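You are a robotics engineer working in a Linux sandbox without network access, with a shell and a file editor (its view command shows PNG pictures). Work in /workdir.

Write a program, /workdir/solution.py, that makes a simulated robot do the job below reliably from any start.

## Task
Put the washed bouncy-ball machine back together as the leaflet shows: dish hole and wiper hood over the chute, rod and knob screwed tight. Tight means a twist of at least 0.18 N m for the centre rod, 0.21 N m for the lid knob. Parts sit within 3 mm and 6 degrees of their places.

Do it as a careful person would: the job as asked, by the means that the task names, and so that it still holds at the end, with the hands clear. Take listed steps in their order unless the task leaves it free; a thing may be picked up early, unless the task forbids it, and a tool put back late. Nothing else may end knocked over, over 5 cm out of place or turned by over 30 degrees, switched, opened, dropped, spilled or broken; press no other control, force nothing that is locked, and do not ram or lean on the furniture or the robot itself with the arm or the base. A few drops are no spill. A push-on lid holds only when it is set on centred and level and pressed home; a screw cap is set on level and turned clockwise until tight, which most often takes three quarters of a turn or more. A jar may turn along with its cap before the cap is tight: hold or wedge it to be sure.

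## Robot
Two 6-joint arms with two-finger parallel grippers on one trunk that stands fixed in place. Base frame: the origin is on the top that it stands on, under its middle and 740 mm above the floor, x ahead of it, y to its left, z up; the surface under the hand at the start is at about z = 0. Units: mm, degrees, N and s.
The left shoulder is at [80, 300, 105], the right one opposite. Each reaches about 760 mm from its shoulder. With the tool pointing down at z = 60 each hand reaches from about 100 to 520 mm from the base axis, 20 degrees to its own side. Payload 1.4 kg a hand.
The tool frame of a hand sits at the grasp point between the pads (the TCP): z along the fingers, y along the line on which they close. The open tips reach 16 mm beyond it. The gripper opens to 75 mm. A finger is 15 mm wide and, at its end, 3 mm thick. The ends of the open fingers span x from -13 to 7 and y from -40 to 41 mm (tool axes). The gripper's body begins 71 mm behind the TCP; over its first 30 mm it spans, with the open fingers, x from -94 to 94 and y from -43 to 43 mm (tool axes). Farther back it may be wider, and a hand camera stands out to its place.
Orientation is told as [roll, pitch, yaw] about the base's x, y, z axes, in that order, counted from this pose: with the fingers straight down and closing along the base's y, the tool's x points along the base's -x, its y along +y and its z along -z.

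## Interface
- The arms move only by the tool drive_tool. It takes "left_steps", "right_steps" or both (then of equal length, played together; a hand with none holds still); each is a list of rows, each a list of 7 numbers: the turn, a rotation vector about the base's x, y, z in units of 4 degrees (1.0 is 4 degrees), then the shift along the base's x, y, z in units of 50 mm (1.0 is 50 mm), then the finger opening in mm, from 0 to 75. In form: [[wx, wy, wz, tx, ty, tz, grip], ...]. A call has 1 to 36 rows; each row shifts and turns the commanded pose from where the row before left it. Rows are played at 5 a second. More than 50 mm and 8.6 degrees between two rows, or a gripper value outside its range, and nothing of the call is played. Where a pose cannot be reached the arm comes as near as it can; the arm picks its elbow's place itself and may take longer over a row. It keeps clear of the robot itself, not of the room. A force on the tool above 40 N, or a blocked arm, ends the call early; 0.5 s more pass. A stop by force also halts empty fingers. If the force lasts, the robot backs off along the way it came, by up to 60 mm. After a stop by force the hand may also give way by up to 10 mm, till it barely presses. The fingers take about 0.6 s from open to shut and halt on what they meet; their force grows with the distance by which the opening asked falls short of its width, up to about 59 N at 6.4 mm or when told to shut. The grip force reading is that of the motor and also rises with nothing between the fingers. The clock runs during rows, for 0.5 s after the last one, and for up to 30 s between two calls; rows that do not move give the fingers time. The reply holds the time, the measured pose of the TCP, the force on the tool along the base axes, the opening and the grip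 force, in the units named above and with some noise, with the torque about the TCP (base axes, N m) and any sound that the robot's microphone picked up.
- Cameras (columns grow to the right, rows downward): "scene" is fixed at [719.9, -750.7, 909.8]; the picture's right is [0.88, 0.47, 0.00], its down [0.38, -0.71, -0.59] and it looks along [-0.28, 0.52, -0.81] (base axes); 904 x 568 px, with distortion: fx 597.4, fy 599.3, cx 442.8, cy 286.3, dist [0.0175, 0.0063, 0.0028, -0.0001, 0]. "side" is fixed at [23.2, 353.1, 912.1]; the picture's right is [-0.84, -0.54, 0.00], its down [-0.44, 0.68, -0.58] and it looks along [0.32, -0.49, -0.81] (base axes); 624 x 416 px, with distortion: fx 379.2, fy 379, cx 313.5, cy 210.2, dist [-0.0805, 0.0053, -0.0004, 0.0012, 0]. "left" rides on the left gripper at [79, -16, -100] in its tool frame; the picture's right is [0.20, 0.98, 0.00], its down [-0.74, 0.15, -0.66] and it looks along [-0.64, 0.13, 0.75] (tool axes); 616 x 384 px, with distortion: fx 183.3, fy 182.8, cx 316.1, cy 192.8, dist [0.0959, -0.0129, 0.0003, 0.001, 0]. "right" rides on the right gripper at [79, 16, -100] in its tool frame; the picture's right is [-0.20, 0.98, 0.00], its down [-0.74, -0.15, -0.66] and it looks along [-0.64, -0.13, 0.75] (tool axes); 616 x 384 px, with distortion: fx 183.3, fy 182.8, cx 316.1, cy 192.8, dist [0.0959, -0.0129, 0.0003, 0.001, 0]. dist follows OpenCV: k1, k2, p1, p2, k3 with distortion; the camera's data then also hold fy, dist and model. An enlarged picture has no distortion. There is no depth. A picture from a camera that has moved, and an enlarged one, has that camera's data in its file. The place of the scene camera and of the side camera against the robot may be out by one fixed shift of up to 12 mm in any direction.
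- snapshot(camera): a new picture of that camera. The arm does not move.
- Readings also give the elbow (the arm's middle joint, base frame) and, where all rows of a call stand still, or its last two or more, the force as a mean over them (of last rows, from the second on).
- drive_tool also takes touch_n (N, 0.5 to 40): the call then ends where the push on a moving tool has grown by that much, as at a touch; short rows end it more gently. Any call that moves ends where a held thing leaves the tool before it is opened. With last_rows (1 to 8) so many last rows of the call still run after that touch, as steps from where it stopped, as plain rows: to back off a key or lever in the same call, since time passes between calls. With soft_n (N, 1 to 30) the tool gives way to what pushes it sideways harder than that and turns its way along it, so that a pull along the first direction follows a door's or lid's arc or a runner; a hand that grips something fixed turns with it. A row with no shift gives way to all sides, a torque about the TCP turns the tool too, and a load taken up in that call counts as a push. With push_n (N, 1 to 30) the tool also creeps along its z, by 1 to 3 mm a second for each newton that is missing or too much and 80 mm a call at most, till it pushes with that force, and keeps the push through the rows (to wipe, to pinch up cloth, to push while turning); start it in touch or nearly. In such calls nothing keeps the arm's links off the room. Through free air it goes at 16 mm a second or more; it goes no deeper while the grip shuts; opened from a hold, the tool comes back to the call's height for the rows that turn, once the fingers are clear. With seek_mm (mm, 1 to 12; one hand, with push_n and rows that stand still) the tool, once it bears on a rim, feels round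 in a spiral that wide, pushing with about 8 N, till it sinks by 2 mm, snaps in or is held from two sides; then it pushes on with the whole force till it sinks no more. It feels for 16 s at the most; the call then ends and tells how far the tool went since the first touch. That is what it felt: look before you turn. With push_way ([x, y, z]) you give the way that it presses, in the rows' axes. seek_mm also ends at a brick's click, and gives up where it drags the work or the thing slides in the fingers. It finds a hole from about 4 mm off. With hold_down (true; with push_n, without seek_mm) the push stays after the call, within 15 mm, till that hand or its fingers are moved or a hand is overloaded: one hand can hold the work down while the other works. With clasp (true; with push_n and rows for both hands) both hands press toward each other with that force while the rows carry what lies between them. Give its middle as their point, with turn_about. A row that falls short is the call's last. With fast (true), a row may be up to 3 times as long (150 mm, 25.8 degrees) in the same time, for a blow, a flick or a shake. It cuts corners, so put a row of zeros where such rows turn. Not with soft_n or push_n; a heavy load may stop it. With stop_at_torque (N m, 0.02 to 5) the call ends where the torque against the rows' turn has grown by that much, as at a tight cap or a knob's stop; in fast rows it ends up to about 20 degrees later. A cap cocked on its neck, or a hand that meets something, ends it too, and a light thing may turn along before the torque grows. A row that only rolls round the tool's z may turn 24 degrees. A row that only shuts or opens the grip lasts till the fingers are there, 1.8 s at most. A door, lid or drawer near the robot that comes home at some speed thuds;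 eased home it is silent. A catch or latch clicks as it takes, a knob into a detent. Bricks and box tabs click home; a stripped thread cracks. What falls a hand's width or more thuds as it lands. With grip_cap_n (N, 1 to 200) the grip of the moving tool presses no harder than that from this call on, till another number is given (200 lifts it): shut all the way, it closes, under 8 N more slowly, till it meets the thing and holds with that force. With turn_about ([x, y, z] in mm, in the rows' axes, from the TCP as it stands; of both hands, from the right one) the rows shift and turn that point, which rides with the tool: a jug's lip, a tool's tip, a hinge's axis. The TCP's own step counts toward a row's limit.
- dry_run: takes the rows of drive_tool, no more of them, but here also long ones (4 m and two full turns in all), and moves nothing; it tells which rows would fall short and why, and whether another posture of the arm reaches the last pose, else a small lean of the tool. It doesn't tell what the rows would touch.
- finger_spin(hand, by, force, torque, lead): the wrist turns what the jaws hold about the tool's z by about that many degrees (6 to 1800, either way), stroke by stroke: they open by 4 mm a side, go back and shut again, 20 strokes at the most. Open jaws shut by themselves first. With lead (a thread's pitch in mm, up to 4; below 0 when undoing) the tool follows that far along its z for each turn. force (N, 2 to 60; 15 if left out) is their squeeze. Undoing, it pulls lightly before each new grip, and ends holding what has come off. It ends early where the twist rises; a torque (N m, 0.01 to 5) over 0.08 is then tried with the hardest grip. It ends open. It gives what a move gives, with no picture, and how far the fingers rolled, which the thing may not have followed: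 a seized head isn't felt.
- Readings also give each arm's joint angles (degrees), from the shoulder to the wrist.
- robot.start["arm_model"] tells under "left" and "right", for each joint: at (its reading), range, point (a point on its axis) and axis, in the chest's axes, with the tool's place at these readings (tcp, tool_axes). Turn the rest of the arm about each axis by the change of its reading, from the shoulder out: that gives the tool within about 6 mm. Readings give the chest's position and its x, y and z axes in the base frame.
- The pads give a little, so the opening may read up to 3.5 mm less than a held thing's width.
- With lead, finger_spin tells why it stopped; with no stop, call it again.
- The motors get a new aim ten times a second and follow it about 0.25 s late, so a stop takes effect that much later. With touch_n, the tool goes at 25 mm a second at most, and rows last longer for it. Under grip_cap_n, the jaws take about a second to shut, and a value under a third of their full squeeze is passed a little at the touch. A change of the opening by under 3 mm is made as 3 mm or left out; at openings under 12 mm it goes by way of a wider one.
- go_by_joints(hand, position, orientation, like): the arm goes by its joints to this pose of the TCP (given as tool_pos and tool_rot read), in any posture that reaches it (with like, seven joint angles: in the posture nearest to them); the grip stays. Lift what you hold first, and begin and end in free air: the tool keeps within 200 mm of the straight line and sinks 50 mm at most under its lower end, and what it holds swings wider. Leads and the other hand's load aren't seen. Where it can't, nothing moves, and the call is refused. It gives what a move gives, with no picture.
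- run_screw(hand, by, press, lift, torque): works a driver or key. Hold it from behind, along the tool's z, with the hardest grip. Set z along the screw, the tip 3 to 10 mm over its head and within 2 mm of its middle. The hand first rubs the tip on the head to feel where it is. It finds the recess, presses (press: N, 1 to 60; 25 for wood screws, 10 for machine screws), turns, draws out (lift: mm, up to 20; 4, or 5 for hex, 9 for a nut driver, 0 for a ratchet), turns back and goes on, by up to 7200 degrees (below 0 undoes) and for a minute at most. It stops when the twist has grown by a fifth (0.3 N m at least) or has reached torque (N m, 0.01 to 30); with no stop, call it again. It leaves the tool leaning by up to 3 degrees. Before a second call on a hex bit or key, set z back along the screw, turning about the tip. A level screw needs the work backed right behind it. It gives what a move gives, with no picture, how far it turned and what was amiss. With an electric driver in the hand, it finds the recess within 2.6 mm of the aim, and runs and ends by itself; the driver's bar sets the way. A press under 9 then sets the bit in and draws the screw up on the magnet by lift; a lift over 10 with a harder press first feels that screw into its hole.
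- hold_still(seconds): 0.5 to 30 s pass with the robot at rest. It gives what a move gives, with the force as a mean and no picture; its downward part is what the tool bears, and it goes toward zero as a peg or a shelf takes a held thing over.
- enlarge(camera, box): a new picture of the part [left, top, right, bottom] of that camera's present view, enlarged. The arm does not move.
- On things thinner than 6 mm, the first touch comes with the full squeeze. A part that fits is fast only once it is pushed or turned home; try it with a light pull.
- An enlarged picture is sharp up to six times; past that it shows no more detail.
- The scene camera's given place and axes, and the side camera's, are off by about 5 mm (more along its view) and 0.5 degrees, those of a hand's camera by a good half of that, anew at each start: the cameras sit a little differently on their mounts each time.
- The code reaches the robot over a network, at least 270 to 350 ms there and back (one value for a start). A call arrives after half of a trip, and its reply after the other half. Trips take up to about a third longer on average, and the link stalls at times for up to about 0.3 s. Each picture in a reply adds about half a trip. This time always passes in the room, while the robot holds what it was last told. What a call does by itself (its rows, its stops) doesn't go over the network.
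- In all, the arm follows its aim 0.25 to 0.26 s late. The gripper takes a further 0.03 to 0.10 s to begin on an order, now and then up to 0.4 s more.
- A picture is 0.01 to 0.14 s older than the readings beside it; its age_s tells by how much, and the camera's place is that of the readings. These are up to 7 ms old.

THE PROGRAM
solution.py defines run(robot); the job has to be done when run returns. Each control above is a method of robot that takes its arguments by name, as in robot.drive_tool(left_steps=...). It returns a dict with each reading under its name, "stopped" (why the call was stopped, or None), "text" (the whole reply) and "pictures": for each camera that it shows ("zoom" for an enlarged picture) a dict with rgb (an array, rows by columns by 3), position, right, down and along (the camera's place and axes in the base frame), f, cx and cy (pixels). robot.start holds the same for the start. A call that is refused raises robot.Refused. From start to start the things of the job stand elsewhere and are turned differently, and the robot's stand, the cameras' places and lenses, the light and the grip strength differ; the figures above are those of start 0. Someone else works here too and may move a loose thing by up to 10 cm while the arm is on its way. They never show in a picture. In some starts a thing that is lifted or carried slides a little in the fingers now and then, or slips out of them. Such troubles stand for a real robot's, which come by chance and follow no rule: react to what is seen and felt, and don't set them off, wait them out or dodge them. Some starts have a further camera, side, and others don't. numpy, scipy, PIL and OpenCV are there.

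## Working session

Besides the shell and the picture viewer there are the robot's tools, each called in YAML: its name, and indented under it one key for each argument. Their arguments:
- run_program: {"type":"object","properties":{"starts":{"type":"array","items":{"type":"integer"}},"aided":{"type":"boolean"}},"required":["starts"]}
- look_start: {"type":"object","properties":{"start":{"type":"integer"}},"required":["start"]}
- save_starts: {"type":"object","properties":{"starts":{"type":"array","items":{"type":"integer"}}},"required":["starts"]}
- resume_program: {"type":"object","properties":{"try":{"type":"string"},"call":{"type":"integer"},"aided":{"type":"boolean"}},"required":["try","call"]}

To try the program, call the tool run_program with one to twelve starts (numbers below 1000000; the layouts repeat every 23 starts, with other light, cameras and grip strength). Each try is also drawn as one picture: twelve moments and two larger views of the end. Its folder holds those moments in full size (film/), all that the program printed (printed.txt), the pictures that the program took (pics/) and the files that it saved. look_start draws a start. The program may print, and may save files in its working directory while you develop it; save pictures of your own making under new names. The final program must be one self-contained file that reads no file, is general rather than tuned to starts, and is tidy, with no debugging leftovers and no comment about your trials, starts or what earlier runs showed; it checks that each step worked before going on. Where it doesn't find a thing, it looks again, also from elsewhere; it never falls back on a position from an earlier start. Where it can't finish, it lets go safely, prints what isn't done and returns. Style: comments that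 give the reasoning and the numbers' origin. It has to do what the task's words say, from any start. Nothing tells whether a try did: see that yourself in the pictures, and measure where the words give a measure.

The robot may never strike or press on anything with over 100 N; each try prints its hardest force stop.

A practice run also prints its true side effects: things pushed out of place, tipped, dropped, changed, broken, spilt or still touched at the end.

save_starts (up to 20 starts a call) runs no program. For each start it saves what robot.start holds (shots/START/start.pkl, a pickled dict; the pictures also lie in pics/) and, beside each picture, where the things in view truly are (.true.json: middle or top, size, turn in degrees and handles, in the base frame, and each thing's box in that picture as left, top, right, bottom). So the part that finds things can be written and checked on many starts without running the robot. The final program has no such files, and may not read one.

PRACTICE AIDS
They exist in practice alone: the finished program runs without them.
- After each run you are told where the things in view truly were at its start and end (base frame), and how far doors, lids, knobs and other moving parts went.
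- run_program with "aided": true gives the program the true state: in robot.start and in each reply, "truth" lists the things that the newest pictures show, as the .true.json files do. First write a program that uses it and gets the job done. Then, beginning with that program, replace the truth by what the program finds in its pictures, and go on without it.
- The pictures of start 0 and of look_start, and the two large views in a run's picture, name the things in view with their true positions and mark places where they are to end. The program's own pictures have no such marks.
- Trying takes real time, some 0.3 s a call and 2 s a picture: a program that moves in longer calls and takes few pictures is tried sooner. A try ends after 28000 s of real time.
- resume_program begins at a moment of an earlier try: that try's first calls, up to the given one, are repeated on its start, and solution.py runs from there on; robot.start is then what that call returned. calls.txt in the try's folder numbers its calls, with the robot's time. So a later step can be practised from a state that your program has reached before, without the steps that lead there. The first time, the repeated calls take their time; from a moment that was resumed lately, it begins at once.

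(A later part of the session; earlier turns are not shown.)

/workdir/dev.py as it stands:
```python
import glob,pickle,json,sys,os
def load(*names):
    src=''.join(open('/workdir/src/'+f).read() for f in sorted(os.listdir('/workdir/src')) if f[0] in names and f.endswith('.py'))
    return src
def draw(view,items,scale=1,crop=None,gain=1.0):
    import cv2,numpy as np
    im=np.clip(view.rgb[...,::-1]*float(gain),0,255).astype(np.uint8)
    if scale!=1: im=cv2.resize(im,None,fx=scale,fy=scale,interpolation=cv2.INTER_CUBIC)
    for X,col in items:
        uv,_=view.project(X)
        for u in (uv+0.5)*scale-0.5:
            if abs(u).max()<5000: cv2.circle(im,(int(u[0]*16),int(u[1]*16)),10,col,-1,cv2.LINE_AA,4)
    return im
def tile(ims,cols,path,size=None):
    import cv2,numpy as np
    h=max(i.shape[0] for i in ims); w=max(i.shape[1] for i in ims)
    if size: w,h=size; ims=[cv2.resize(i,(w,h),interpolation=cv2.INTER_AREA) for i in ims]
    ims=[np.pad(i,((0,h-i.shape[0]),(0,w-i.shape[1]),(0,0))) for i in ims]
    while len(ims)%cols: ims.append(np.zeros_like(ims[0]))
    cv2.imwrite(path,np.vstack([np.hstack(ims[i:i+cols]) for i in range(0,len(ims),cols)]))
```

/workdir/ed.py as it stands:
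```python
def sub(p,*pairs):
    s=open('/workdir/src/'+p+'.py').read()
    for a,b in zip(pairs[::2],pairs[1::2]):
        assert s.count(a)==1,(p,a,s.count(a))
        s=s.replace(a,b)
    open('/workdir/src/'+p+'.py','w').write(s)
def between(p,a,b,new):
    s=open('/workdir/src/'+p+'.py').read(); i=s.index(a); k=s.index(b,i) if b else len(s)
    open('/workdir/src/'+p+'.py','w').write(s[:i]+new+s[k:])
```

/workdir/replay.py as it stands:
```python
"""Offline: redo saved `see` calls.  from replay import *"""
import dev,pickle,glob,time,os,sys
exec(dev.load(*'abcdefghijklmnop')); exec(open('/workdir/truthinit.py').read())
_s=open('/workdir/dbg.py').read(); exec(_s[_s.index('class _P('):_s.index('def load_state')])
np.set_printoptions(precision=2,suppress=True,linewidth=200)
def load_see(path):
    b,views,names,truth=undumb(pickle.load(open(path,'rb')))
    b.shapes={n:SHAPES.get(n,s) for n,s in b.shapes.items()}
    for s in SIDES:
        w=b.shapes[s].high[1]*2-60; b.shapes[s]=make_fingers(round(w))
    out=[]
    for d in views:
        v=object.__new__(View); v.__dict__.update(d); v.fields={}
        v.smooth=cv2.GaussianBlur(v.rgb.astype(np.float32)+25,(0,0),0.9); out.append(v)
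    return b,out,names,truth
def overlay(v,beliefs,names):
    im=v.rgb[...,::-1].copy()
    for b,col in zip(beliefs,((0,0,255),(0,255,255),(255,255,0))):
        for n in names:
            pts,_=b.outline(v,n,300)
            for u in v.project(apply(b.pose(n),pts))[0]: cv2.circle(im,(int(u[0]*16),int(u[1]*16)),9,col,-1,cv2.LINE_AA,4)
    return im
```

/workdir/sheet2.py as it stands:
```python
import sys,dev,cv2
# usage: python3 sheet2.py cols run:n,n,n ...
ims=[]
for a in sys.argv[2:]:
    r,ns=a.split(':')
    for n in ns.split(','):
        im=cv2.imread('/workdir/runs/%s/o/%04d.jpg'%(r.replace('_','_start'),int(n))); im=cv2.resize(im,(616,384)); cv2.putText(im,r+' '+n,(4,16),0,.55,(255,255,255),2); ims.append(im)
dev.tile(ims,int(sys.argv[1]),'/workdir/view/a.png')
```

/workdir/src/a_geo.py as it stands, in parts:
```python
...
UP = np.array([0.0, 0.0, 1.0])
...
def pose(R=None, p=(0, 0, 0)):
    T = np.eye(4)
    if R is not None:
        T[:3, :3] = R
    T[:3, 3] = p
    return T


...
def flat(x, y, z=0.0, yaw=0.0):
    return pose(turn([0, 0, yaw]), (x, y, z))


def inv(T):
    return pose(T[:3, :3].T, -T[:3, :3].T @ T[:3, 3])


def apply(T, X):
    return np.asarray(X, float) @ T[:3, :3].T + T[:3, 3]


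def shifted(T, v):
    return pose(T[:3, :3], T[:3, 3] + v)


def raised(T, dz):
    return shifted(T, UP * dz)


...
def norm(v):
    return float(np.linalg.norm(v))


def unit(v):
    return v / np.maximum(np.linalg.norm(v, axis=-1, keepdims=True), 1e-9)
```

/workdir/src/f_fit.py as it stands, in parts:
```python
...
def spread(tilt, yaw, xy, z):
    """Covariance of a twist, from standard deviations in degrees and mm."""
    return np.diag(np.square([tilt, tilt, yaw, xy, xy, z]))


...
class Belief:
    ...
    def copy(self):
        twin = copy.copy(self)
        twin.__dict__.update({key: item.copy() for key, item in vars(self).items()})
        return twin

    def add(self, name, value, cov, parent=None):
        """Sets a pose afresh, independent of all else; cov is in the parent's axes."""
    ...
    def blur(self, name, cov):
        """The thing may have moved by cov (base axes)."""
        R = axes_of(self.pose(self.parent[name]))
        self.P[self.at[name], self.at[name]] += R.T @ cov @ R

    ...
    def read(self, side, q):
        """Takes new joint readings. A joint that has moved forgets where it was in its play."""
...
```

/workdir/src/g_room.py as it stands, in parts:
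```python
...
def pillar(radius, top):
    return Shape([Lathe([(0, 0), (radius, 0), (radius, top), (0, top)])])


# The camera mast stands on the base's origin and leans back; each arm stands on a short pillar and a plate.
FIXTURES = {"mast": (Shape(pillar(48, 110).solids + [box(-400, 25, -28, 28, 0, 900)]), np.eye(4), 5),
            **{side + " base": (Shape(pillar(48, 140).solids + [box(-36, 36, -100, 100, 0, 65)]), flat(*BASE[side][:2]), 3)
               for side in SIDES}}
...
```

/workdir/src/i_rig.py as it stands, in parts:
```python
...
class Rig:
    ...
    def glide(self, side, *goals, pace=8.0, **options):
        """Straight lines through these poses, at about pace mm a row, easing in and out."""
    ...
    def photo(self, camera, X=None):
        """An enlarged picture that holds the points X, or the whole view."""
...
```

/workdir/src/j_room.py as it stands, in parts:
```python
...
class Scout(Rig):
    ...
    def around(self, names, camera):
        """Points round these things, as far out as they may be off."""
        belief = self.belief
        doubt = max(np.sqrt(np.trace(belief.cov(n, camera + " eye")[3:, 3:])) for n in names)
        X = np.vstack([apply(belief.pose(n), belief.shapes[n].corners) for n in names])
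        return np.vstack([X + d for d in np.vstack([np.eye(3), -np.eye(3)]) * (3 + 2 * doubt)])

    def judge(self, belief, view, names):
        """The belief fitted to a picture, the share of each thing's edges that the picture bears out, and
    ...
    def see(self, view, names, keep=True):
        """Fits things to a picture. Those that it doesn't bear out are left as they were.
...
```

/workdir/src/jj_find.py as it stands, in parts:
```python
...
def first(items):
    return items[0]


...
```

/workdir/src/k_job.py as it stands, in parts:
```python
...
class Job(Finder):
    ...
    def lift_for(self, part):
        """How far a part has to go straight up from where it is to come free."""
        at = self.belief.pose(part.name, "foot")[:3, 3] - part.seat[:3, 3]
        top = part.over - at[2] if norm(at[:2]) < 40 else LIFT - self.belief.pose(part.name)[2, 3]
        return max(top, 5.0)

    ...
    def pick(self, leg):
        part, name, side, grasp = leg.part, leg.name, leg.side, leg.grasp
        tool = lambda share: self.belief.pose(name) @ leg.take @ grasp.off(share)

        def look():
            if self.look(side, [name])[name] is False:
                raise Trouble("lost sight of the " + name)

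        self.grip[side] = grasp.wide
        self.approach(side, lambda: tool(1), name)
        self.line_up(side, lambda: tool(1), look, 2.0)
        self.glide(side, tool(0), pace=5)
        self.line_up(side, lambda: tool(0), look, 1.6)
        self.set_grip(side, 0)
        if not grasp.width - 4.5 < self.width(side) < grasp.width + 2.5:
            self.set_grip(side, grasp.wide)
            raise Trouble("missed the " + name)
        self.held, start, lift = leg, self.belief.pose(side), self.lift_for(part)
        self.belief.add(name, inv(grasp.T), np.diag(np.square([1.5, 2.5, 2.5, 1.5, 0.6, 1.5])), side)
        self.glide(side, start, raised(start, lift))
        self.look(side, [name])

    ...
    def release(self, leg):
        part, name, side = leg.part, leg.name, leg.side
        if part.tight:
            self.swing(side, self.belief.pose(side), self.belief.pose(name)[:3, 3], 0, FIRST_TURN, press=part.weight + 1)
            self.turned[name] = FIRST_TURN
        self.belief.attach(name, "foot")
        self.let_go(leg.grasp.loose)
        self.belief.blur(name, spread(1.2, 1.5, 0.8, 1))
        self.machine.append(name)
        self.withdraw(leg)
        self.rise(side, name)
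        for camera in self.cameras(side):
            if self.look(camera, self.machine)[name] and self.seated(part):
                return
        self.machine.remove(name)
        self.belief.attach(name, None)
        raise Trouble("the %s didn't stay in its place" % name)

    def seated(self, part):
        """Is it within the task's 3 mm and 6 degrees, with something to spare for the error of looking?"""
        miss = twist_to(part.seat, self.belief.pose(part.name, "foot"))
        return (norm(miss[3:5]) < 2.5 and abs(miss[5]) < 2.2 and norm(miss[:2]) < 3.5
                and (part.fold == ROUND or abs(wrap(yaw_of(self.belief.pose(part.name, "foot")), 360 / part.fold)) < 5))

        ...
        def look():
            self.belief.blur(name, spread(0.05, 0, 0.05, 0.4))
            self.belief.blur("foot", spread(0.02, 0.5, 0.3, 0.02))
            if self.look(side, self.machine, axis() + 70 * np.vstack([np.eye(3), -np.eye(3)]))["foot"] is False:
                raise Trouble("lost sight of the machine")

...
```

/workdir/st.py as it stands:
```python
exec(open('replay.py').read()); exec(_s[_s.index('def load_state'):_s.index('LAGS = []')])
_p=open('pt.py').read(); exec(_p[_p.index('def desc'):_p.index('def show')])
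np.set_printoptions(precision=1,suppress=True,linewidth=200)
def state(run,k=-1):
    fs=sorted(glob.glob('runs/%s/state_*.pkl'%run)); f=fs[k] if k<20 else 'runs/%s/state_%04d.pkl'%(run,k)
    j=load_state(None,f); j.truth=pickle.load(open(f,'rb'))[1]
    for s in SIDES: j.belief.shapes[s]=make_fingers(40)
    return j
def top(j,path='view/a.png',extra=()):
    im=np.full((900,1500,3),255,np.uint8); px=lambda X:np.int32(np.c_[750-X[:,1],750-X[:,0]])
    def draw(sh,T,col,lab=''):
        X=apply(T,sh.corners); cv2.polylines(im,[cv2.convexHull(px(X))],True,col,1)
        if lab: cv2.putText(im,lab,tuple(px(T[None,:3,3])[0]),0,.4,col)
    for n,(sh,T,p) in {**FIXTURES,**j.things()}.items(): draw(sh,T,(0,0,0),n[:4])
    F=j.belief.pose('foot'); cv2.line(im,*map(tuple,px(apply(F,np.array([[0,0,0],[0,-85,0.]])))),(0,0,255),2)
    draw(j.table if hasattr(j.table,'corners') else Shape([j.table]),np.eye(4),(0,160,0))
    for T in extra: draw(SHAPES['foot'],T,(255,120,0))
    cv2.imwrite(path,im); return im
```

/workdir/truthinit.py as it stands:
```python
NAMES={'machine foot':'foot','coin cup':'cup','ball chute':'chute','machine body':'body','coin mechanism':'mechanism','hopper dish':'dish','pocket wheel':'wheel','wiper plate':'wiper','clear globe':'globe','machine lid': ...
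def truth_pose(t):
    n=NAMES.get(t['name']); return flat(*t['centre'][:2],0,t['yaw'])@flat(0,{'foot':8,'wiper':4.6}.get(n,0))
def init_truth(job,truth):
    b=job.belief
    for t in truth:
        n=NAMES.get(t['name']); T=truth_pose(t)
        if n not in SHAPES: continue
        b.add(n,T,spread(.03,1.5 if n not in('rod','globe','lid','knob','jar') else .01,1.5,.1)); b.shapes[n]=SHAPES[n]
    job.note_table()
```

View /workdir/view/a.png

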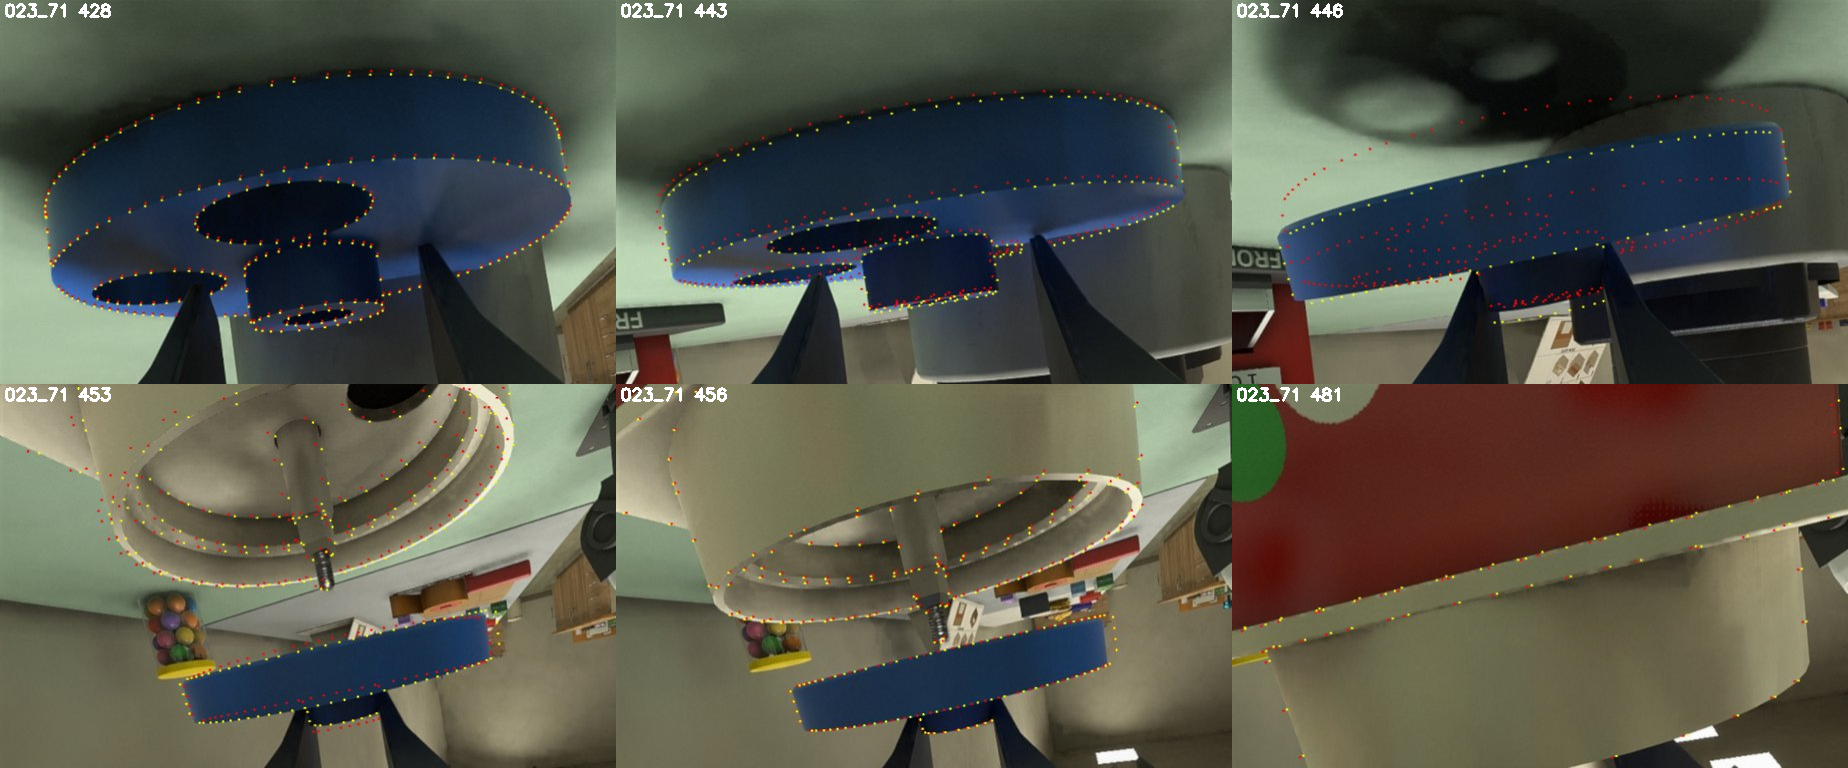

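```bash
cd /workdir; ls runs/023_start71/pics | sed -n 1,8p; ls runs/023_start71/pics | grep -n "zoom" | wc -l; cat > /tmp/t.py <<'EOF'
exec(open('st.py').read())
j=state('023_start71',416); print(j.belief.pose('wheel')[:3,3], j.truth['wheel'])
for n in (415,421,436):
    for f in glob.glob('runs/023_start71/pics/%03d*png'%n): print(f)
ims=[cv2.imread(glob.glob('runs/023_start71/pics/%03d*png'%n)[0]) for n in (415,422,437)]
print([i.shape for i in ims])
cv2.imwrite('view/a.png',np.hstack([cv2.resize(i,(900,566)) for i in ims[:2]]))
EOF
python3 - < /tmp/t.py; sort -n /tmp/mc0.txt /tmp/mc1.txt
```

```text
000_left.json
000_left.png
000_right.json
000_right.png
000_scene.json
000_scene.png
000_side.json
000_side.png
698
[  9.4 -83.4   0. ] {'name': 'pocket wheel', 'centre': [7.0, -79.0, 12.0], 'size': [102.0, 102.0, 24.0], 'yaw': -95.0, 'tilt': 0, 'foot_top_z': [0.0, 25.0], 'n': 416}
runs/023_start71/pics/421_zoom.png
 0.0 foot [ 252 -240 -118]  cu:r-30 ch:r36 bo:r44>l60 me:l10>r28 di:l10>r36 wh:r36 wi:r36 ro:r44[90] gl:r60 li:r52 kn:r52[90] =46 37s
 1.0 foot [152  13 152]  cu:r44 ch:r44>l36 bo:l36>r36 me:l28 di:l0>l36 wh:l28 wi:r20 ro:l36[65] gl:r52 li:r44 kn:r44[65] =34 7s
 1.1 foot [140  17 152]  cu:r44 ch:r44>l36 bo:l36>r36 me:l28 di:l10>r28 wh:l28 wi:r28 ro:l36[65] gl:r52 li:r44 kn:r44[65] =35 6sTraceback (most recent call last):
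  File "<stdin>", line 5, in <module>
IndexError: list index out of range
```

View /workdir/view/a.png

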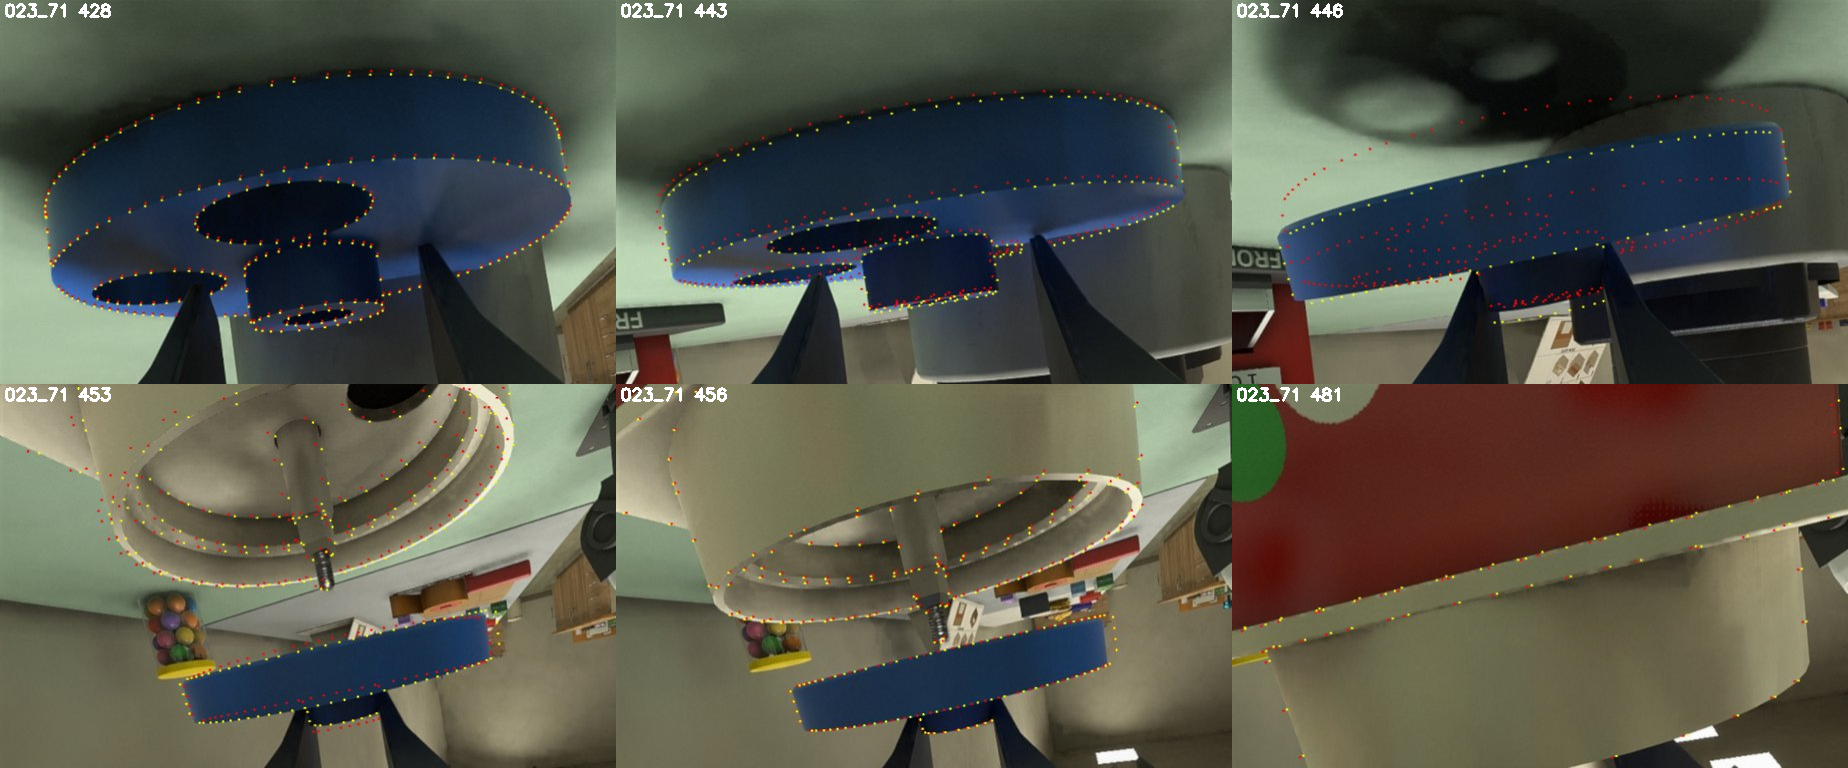

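```bash
cd /workdir; cat > /tmp/t.py <<'EOF'
import cv2,numpy as np
a=cv2.imread('runs/023_start71/o/0414.jpg'); b=cv2.imread('runs/023_start71/o/0422.jpg')[::-1,::-1]; c=cv2.imread('runs/023_start71/o/0421.jpg')[::-1,::-1]
import glob; print(sorted(glob.glob('runs/023_start71/pics/41*png')))
d=cv2.imread(sorted(glob.glob('runs/023_start71/pics/41*png'))[-2])
r=lambda i:cv2.resize(i,(900,566))
cv2.imwrite('view/a.png',np.vstack([np.hstack([r(a),r(d)]),np.hstack([r(b),r(c)])]))
EOF
python3 - < /tmp/t.py
```

```text
['runs/023_start71/pics/411_zoom.png', 'runs/023_start71/pics/414_zoom.png', 'runs/023_start71/pics/417_zoom.png', 'runs/023_start71/pics/419_zoom.png']
```

View /workdir/view/a.png

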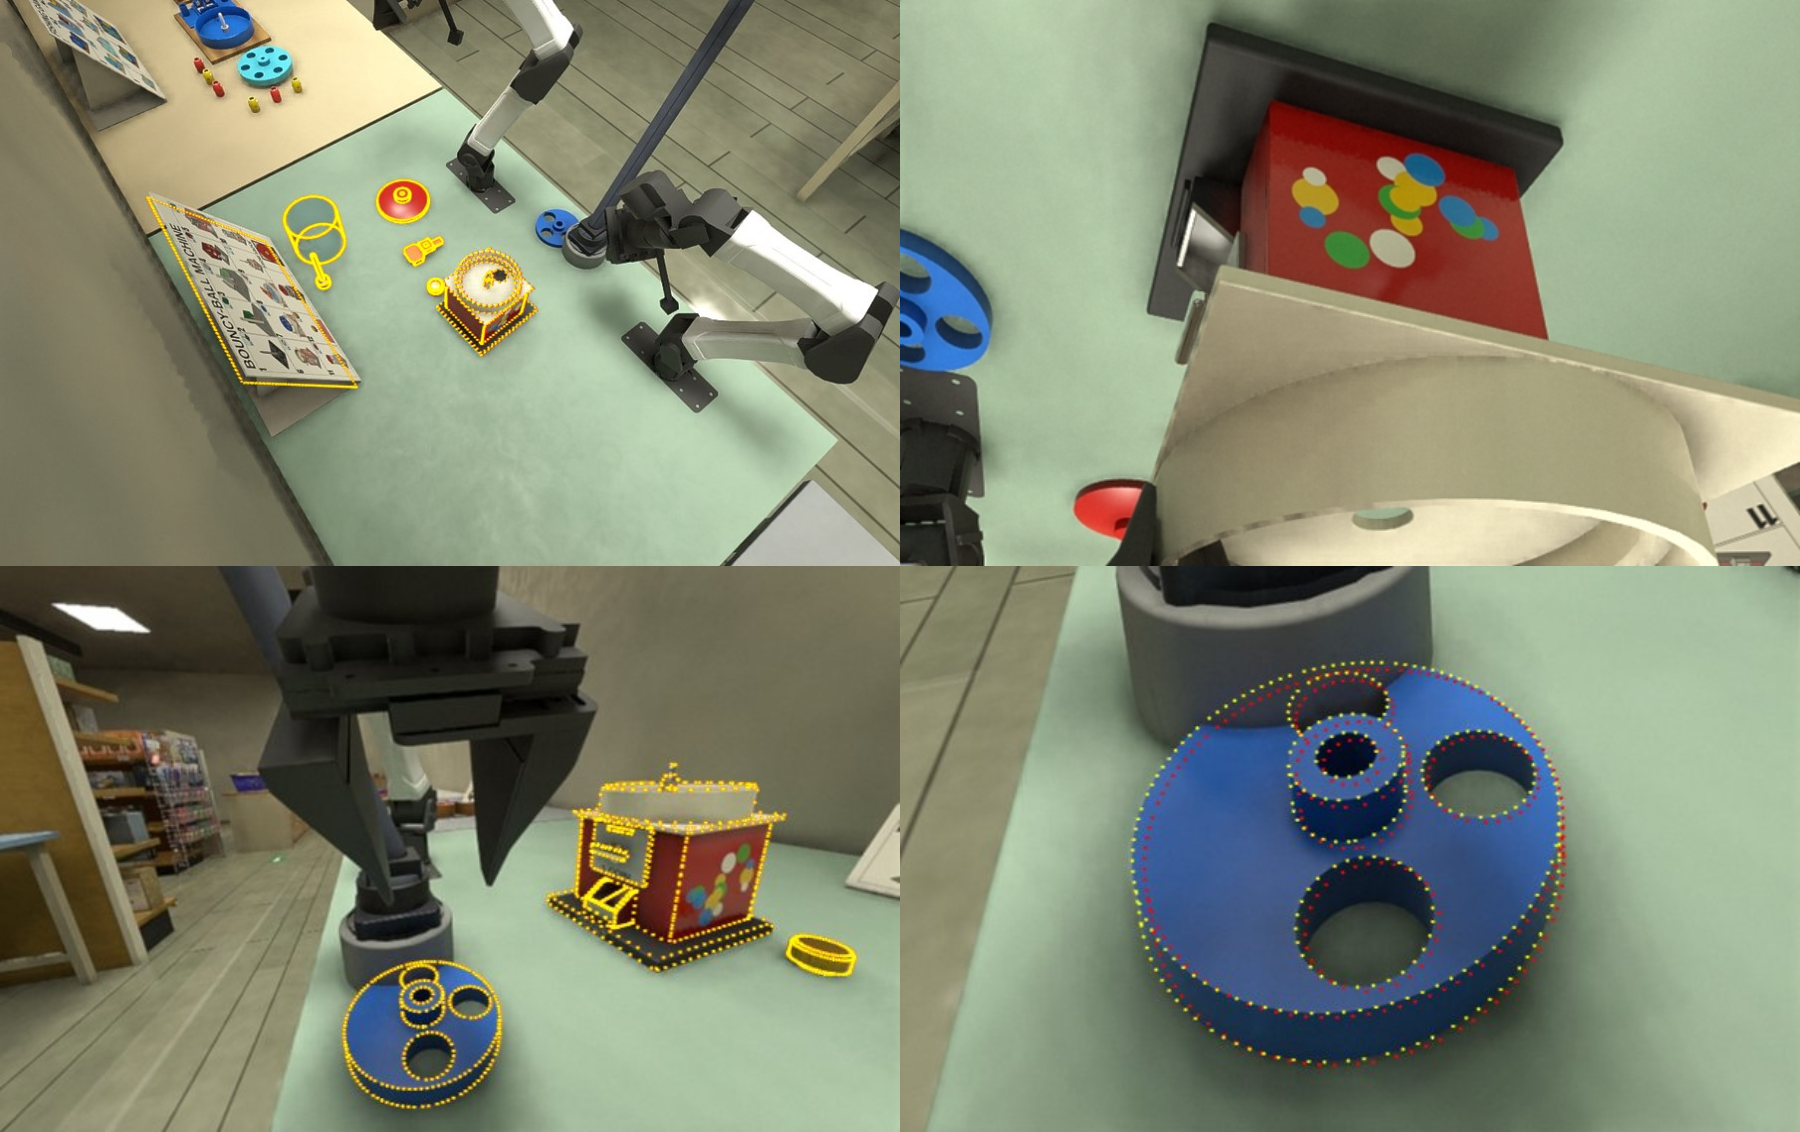

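```bash
cd /workdir; sed -n 52,72p runs/023_start85/log.txt | grep -v "driv" | cut -c1-200; echo ...; sed -n 125,250p runs/023_start85/log.txt | grep -v "driv" | cut -c1-200
```

```text
 see #69 left 0.4s cup 0.81/323 err[ 3.5  3.7 -0.1] yaw0.0 tilt0.6/1.0 
>> insert #69 cup
>> approach #69 left  foot
 see #74 left 0.5s foot 0.68/487 TRUE [ -4.5   6.4 190.1] yaw -2 tilt 21 (#74) BELIEF [-12.7   0.9 192.9  -0.8  -7.9  18.1]
 see #75 left 0.3s  
 see #77 left 0.6s cup 0.87/316; foot 0.52/180 TRUE [ 1.2  4.4 32.1] yaw 0 tilt 2 (#77) BELIEF [-0.2  3.8 32.6 -0.8 -0.2  0.4]
 see #80 left 0.8s cup 0.88/165; foot!! 0.41/167 TRUE [ 1.3 -0.7 14.1] yaw 0 tilt 2 (#80) BELIEF [-0.9 -1.5 14.5  0.1 -0.2  0.5]
!! TROUBLE in insert: Trouble('lost sight of the machine')
>> recover #80 cup
 see #83 left 1.2s cup 0.93/322 err[8. 4. 2.] yaw2.0 tilt18.7/20.0 
 see #84 left 0.8s foot 0.68/481 TRUE [ -4.6   0.4 177.1] yaw -2 tilt 20 (#84) BELIEF [-12.3  -4.6 178.2   0.2  -8.8  16.3]
== state 0084 at call 84
...
 see #121 right 0.3s chut 0.55/161 err[ 0.6 -0.6 -0.1] yaw0.0 tilt7.0/1.0 
>> put_down #121 chute
>> approach #121 right  
 see #125 right 0.3s  
 see #127 right 0.4s chut 0.87/185 err[ 1.9 -3.1  8.2] yaw-1.3 tilt5.4/9.0 
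 see #135 right 0.2s chut 0.82/267 err[-0.2 -2.5 -0.5] yaw-0.4 tilt0.0/0.0 
== state 0135 at call 135
>> next_leg #135
<< next_leg <<run_path>.Leg object at 0x7f5d1c40eed0>
== LEG #135 chute right g 59 lean 0 low 17 w 38 cost 5.7 seat 2s
>> pick #135 chute
>> approach #135 right  chute
 see #138 right 0.1s chut 0.82/429 err[-0.4 -2.4 -0.5] yaw-0.3 tilt0.0/0.0 
 see #139 right 0.4s  
 see #141 right 0.1s chut 0.88/411 err[-0.5 -2.3 -0.5] yaw-0.3 tilt0.0/0.0 
 see #143 right 0.2s chut 0.86/386 err[-0.5 -2.1 -0.5] yaw-0.3 tilt0.0/0.0 
 see #146 right 0.6s chut 0.87/374 err[-1.5 -2.2  0.6] yaw-0.6 tilt0.5/0.0 
>> insert #146 chute
>> approach #146 right  foot
 see #149 right 0.2s foot 0.69/521; cup 0.93/455 TRUE [-54.3  97.  189.5] yaw 2 tilt 19 (#149) BELIEF [-52.6  93.1 190.6   0.6 -17.2  -9.1]
 see #150 right 0.3s  
 see #152 right 0.5s chut 0.88/243; foot 0.82/154 TRUE [ 3.6 -0.6 31.5] yaw 1 tilt 1 (#152) BELIEF [ 3.1 -0.7 31.2  0.9 -0.5  0.1]
 see #155 right 0.4s chut 0.88/210; foot 0.83/152 TRUE [-0.2  1.1  9.5] yaw 0 tilt 1 (#155) BELIEF [-0.8  0.8  9.8  0.1  0.4  0.4]
 see #157 right 0.3s chut 0.85/218; foot 0.83/148 TRUE [-0.3  0.1 11.5] yaw 0 tilt 0 (#157) BELIEF [-0.2 -0.6 11.5 -0.1 -0.  -0. ]
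>> sway #160 chute   
 see #163 right 0.6s chut 0.86/176; foot 0.75/160 TRUE [ 0.5 -1.1 22.5] yaw -1 tilt 0 (#163) BELIEF [ 0.4 -0.9 22.1 -0.7 -0.1 -0.4]
 see #165 right 0.4s chut 0.75/159; foot 0.82/153 TRUE [-0.2  1.1 11.5] yaw -1 tilt 0 (#165) BELIEF [-0.6  1.1 11.  -0.6  0.3 -0.3]
 see #167 right 0.3s chut 0.85/217; foot 0.82/144 TRUE [ 0.6 -0.1 14.5] yaw -1 tilt 0 (#167) BELIEF [ 0.  -0.8 14.7 -0.2 -0.1 -0.4]
>> sway #170 chute   
 see #173 right 0.4s chut 0.83/214; foot 0.81/161 TRUE [-0.5 -0.9 21.5] yaw 0 tilt 0 (#173) BELIEF [-0.1 -1.1 21.   0.5 -0.5 -0.9]
 see #175 right 0.3s chut 0.68/165; foot 0.84/158 TRUE [-1.3  0.3 12.5] yaw 0 tilt 1 (#175) BELIEF [-1.9 -0.7 12.8  0.5 -0.1  0.6]
 see #177 right 0.3s chut 0.86/169; foot 0.84/152 TRUE [-0.3  0.1  9.5] yaw -1 tilt 1 (#177) BELIEF [-0.8 -0.1  9.4 -0.2  0.   0.7]
>> sway #180 chute   
 see #183 right 0.5s chut 0.89/228; foot 0.77/157 TRUE [ 0.6 -0.1 22.5] yaw 0 tilt 0 (#183) BELIEF [ 0.9 -0.2 22.7 -0.2 -0.1 -0.2]
 see #185 right 0.3s chut 0.90/217; foot 0.84/152 TRUE [ 0.8  0.9 11.5] yaw 0 tilt 0 (#185) BELIEF [ 0.3  0.7 11.3  0.   0.1  0. ]
>> sway #188 chute   
 see #191 right 0.4s chut 0.69/159; foot 0.80/159 TRUE [-0.2  1.1 20.5] yaw 0 tilt 0 (#191) BELIEF [ 1.1  0.4 20.2  0.5 -0.2 -2.6]
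!! TROUBLE in insert: Trouble("the chute doesn't go in")
>> recover #191 chute
 see #194 right 1.3s chut 0.87/332 err[ 4.9 -0.6  0.6] yaw-3.3 tilt28.6/29.0 
 see #195 right 0.1s foot 0.76/245 TRUE [  2.3  -2.4 181.5] yaw 3 tilt 29 (#195) BELIEF [  5.7  -9.9 183.2   0.7 -24.9 -13.8]
== state 0195 at call 195
>> next_leg #195
<< next_leg <<run_path>.Leg object at 0x7f5d1a1bc940>
== LEG #195 chute right g 59 lean 0 low 17 w 38 cost 6.8 seat 2s
>> insert #195 chute
>> approach #195 right  foot
 see #197 right 0.2s foot 0.73/528; cup 0.90/463 TRUE [-54.8 100.1 193.5] yaw 1 tilt 21 (#197) BELIEF [-52.7  94.8 194.2  -0.4 -18.5 -10.5]
 see #198 right 0.2s  
 see #200 right 0.4s chut 0.85/179; foot 0.81/171 TRUE [-0.1 -4.  31.5] yaw 0 tilt 1 (#200) BELIEF [-0.4 -4.5 31.8 -0.  -1.  -0.2]
 see #203 right 0.3s chut 0.85/174; foot 0.84/150 TRUE [ 0.   2.1 10.5] yaw 0 tilt 1 (#203) BELIEF [-0.4  2.2 10.2  0.1  0.4  0.4]
 see #205 right 0.3s chut 0.81/172; foot 0.82/148 TRUE [1.  1.9 9.5] yaw 0 tilt 1 (#205) BELIEF [0.1 1.8 9.3 0.1 0.5 0.4]
 see #207 right 0.3s chut 0.87/171; foot 0.82/149 TRUE [ 1.8  0.7 12.5] yaw 0 tilt 0 (#207) BELIEF [ 1.   0.5 13.   0.1 -0.   0.2]
>> sway #210 chute   
 see #213 right 0.4s chut 0.89/227; foot 0.78/151 TRUE [ 1.6 -0.2 20.5] yaw 0 tilt 1 (#213) BELIEF [ 1.1 -0.7 20.9  0.1 -0.1 -0.5]
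 see #215 right 0.3s chut 0.91/173; foot 0.82/146 TRUE [ 1.6 -0.2 15.5] yaw 0 tilt 0 (#215) BELIEF [ 1.1 -0.8 15.1  0.2 -0.1 -0.5]
 see #217 right 0.3s chut 0.83/159; foot 0.82/154 TRUE [-0.3  0.1 10.5] yaw 0 tilt 0 (#217) BELIEF [-0.5  0.2 10.8  0.2  0.1 -0.3]
>> sway #221 chute   
```

```bash
cd /workdir; grep -n "#15[4-9] \|#16[0-2] \|#17[7-9] \|#180 \|#181 " runs/023_start85/log.txt | cut -c1-200; sed -n 250,275p runs/023_start85/log.txt | cut -c1-200; python3 sheet2.py 3 023_85:77,80,157,163,177,217
```

```text
168:  #154 t400 driv r n10  [388.2, -36.7, 53.5] F [0.3, 1.4, -1.2] M [-0.04, 0.02, -0.01] w 37.2  
169: see #155 right 0.4s chut 0.88/210; foot 0.83/152 TRUE [-0.2  1.1  9.5] yaw 0 tilt 1 (#155) BELIEF [-0.8  0.8  9.8  0.1  0.4  0.4]
170:  #156 t404 driv r n11  [389.2, -35.9, 55.2] F [2.8, 0.9, 0.0] M [-0.03, -0.06, 0.01] w 37.2  
171: see #157 right 0.3s chut 0.85/218; foot 0.83/148 TRUE [-0.3  0.1 11.5] yaw 0 tilt 0 (#157) BELIEF [-0.2 -0.6 11.5 -0.1 -0.  -0. ]
172:  #158 t407 driv r n3  [388.1, -36.5, 51.0] F [2.3, 1.6, -0.1] M [0.0, 0.0, 0.02] w 37.2  
173:  #159 t408 driv r n3  [388.1, -36.6, 50.9] F [1.6, 2.1, 0.7] M [-0.08, 0.04, 0.02] w 37.2  
174:  #160 t410 driv r n3  [387.9, -36.5, 50.9] F [2.7, 0.8, 1.8] M [-0.14, 0.06, 0.0] w 37.2  
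175:>> sway #160 chute   
176:  #161 t416 driv r n28  [387.9, -36.4, 49.9] F [-1.2, -0.8, 1.2] M [0.0, 0.08, 0.0] w 37.2  
177:  #162 t419 driv r n10  [388.9, -35.8, 66.1] F [-1.6, -1.1, -1.2] M [0.0, -0.03, -0.03] w 37.2  
193: see #177 right 0.3s chut 0.86/169; foot 0.84/152 TRUE [-0.3  0.1  9.5] yaw -1 tilt 1 (#177) BELIEF [-0.8 -0.1  9.4 -0.2  0.   0.7]
194:  #178 t451 driv r n3  [387.8, -35.5, 51.1] F [3.8, 2.6, 0.8] M [-0.03, 0.01, 0.03] w 37.2  
195:  #179 t452 driv r n3  [387.8, -35.1, 50.9] F [4.7, 3.7, 3.3] M [-0.1, 0.11, 0.02] w 37.2  
196:  #180 t454 driv r n3  [387.7, -35.3, 50.8] F [3.0, 1.8, 3.6] M [-0.06, 0.11, -0.02] w 37.2  
197:>> sway #180 chute   
198:  #181 t460 driv r n28  [386.7, -35.3, 50.2] F [0.3, -0.6, 2.0] M [0.02, 0.11, 0.05] w 37.2  
  #222 t552 driv r n28  [388.5, -34.8, 43.2] F [-0.6, -1.3, 3.3] M [0.0, 0.16, 0.04] w 37.2  
 see #223 right 0.3s chut 0.90/161; foot 0.84/142 TRUE [-0.5 -0.9  0.5] yaw 0 tilt 0 (#223) BELIEF [-0.4 -0.8  0.2 -0.1 -0.2  0.1]
<< insert [-0.03 -0.2  -0.06  0.84 -0.28  0.22]
   chute TRUE [-0.5 -0.9  0.5] yaw 0 tilt 0 (#223)
>> release #223 chute
  #224 t555 driv r n4  [388.9, -35.3, 44.0] F [1.3, 0.5, 0.9] M [-0.05, 0.08, 0.01] w 37.2  
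  #225 t556 driv r n3  [389.1, -35.7, 43.9] F [1.4, 0.3, 1.0] M [0.0, 0.01, 0.05] w 45.2  
  #226 t559 driv r n10  [389.9, -35.6, 84.7] F [-2.2, -1.9, -0.3] M [0.01, -0.02, 0.02] w 45.2  
  #227 t562 driv r n8  [358.5, -61.7, 204.4] F [2.2, 1.8, 1.4] M [-0.03, 0.0, -0.01] w 45.2  
 see #228 right 0.2s foot 0.75/328 err[2.3 0.  0.5] yaw-0.9 tilt0.2/0.0; cup 0.97/129; chut 0.87/297 
   chute TRUE [-0.5 -0.9  0.5] yaw 0 tilt 0 (#228)
== state 0228 at call 228
>> next_leg #228
<< next_leg <<run_path>.Leg object at 0x7f5d1c28f750>
== LEG #228 body left g 51 lean 44 low 76 w 3.4 cost 1.3 seat 0s
  #229 t569 driv r n27  [181.3, -472.4, 397.7] F [0.4, -0.1, -1.1] M [0.0, 0.01, -0.03] w 45.2  
>> pick #229 body
>> approach #229 left  body
  #230 t577 driv l n34  [409.1, 243.2, 132.2] F [0.2, 0.6, 1.0] M [0.0, 0.06, 0.02] w 21.1  
 see #231 left 0.1s body 0.90/573 err[6.  1.5 0. ] yaw-0.1 tilt0.1/0.0 
 see #232 left 0.1s  
  #233 t581 driv l n6  [485.8, 226.3, 132.5] F [-6.5, -0.7, -2.2] M [0.01, -0.01, -0.03] w 21.1  
 see #234 left 0.2s body 0.85/450 err[5.8 1.6 0. ] yaw-0.2 tilt0.1/0.0 
  #235 t585 driv l n12  [486.6, 227.6, 93.6] F [-0.7, 0.1, 0.4] M [-0.05, -0.02, 0.02] w 21.1  
 see #236 left 0.1s body 0.89/405 err[5.7 1.7 0. ] yaw-0.2 tilt0.1/0.0 
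  #237 t587 driv l n3  [487.1, 228.2, 93.2] F [0.1, 0.4, 2.0] M [0.08, -0.15, 0.12] w 3.1  
```

View /workdir/view/a.png

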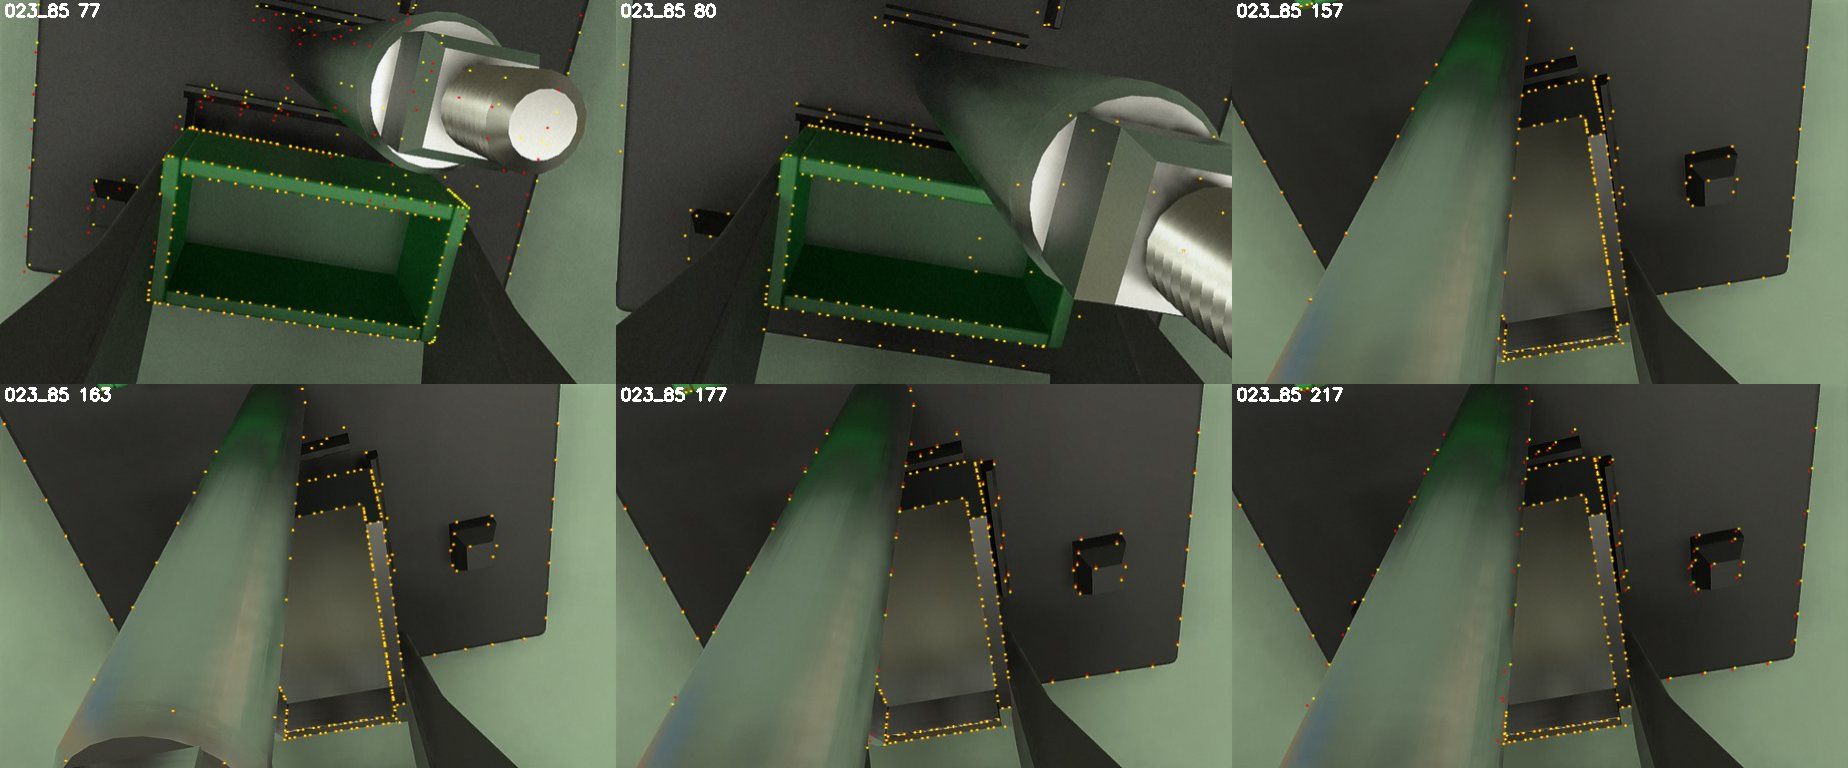

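```bash
cd /workdir; cat replay.py | head -40; cat > /tmp/t.py <<'EOF'
exec(open('ed.py').read())
sub('k_job','''        self.held, start, lift = leg, self.belief.pose(side), self.lift_for(part)
        self.belief.add(name, inv(grasp.T), np.diag(np.square([1.5, 2.5, 2.5, 1.5, 0.6, 1.5])), side)
        self.glide(side, start, raised(start, lift))
''','''        self.held, way, lift = leg, [self.belief.pose(side)], self.lift_for(part)
        self.belief.add(name, inv(grasp.T), np.diag(np.square([1.5, 2.5, 2.5, 1.5, 0.6, 1.5])), side)
        # A part that was pushed right up to one of the robot's pillars is drawn clear of it first.
        for _, T, _ in FIXTURES.values():
            X = (apply(self.belief.pose(name), part.shape.pts) - T[:3, 3]) * [1, 1, 0]
            short = PILLAR + 6 - np.linalg.norm(X, axis=1).min()
            if short > 0:
                way.append(shifted(way[0], short * unit(X.mean(0)) + 3 * UP))
        self.glide(side, *way, raised(way[-1], lift))
''','''            if self.look(camera, self.machine)[name] and self.seated(part):
                return
''','''            view = self.photo(camera, self.around(self.machine, camera))
            if self.see(view, self.machine)[name]:
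                if name == "wheel":
                    self.check_roll(view, name)
                if self.seated(part):
                    return
''','''    def seated(self, part):''','''    def check_roll(self, view, name):
        """A round part may have rolled in the fingers unseen, which only its holes tell."""
        fits = []
        for yaw in range(-45, 46, 15):
            guess = self.belief.copy()
            guess.value[name] = guess.value[name] @ flat(0, 0, 0, yaw)
            guess.blur(name, spread(0.1, 6, 0.1, 0.1))
            trial, scores, _ = self.judge(guess, view, self.machine)
            fits.append((scores.get(name, 0) + 0.04 * (yaw == 0), trial))
        self.belief = max(fits, key=first)[1]

    def seated(self, part):''')
sub('g_room','''# The camera mast stands''','''PILLAR = 48  # mm of radius
# The camera mast stands''','pillar(48, 110)','pillar(PILLAR, 110)','pillar(48, 140)','pillar(PILLAR, 140)')
EOF
python3 - < /tmp/t.py
```

```text
"""Offline: redo saved `see` calls.  from replay import *"""
import dev,pickle,glob,time,os,sys
exec(dev.load(*'abcdefghijklmnop')); exec(open('/workdir/truthinit.py').read())
_s=open('/workdir/dbg.py').read(); exec(_s[_s.index('class _P('):_s.index('def load_state')])
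np.set_printoptions(precision=2,suppress=True,linewidth=200)
def load_see(path):
    b,views,names,truth=undumb(pickle.load(open(path,'rb')))
    b.shapes={n:SHAPES.get(n,s) for n,s in b.shapes.items()}
    for s in SIDES:
        w=b.shapes[s].high[1]*2-60; b.shapes[s]=make_fingers(round(w))
    out=[]
    for d in views:
        v=object.__new__(View); v.__dict__.update(d); v.fields={}
        v.smooth=cv2.GaussianBlur(v.rgb.astype(np.float32)+25,(0,0),0.9); out.append(v)
    return b,out,names,truth
def overlay(v,beliefs,names):
    im=v.rgb[...,::-1].copy()
    for b,col in zip(beliefs,((0,0,255),(0,255,255),(255,255,0))):
        for n in names:
            pts,_=b.outline(v,n,300)
            for u in v.project(apply(b.pose(n),pts))[0]: cv2.circle(im,(int(u[0]*16),int(u[1]*16)),9,col,-1,cv2.LINE_AA,4)
    return im
```

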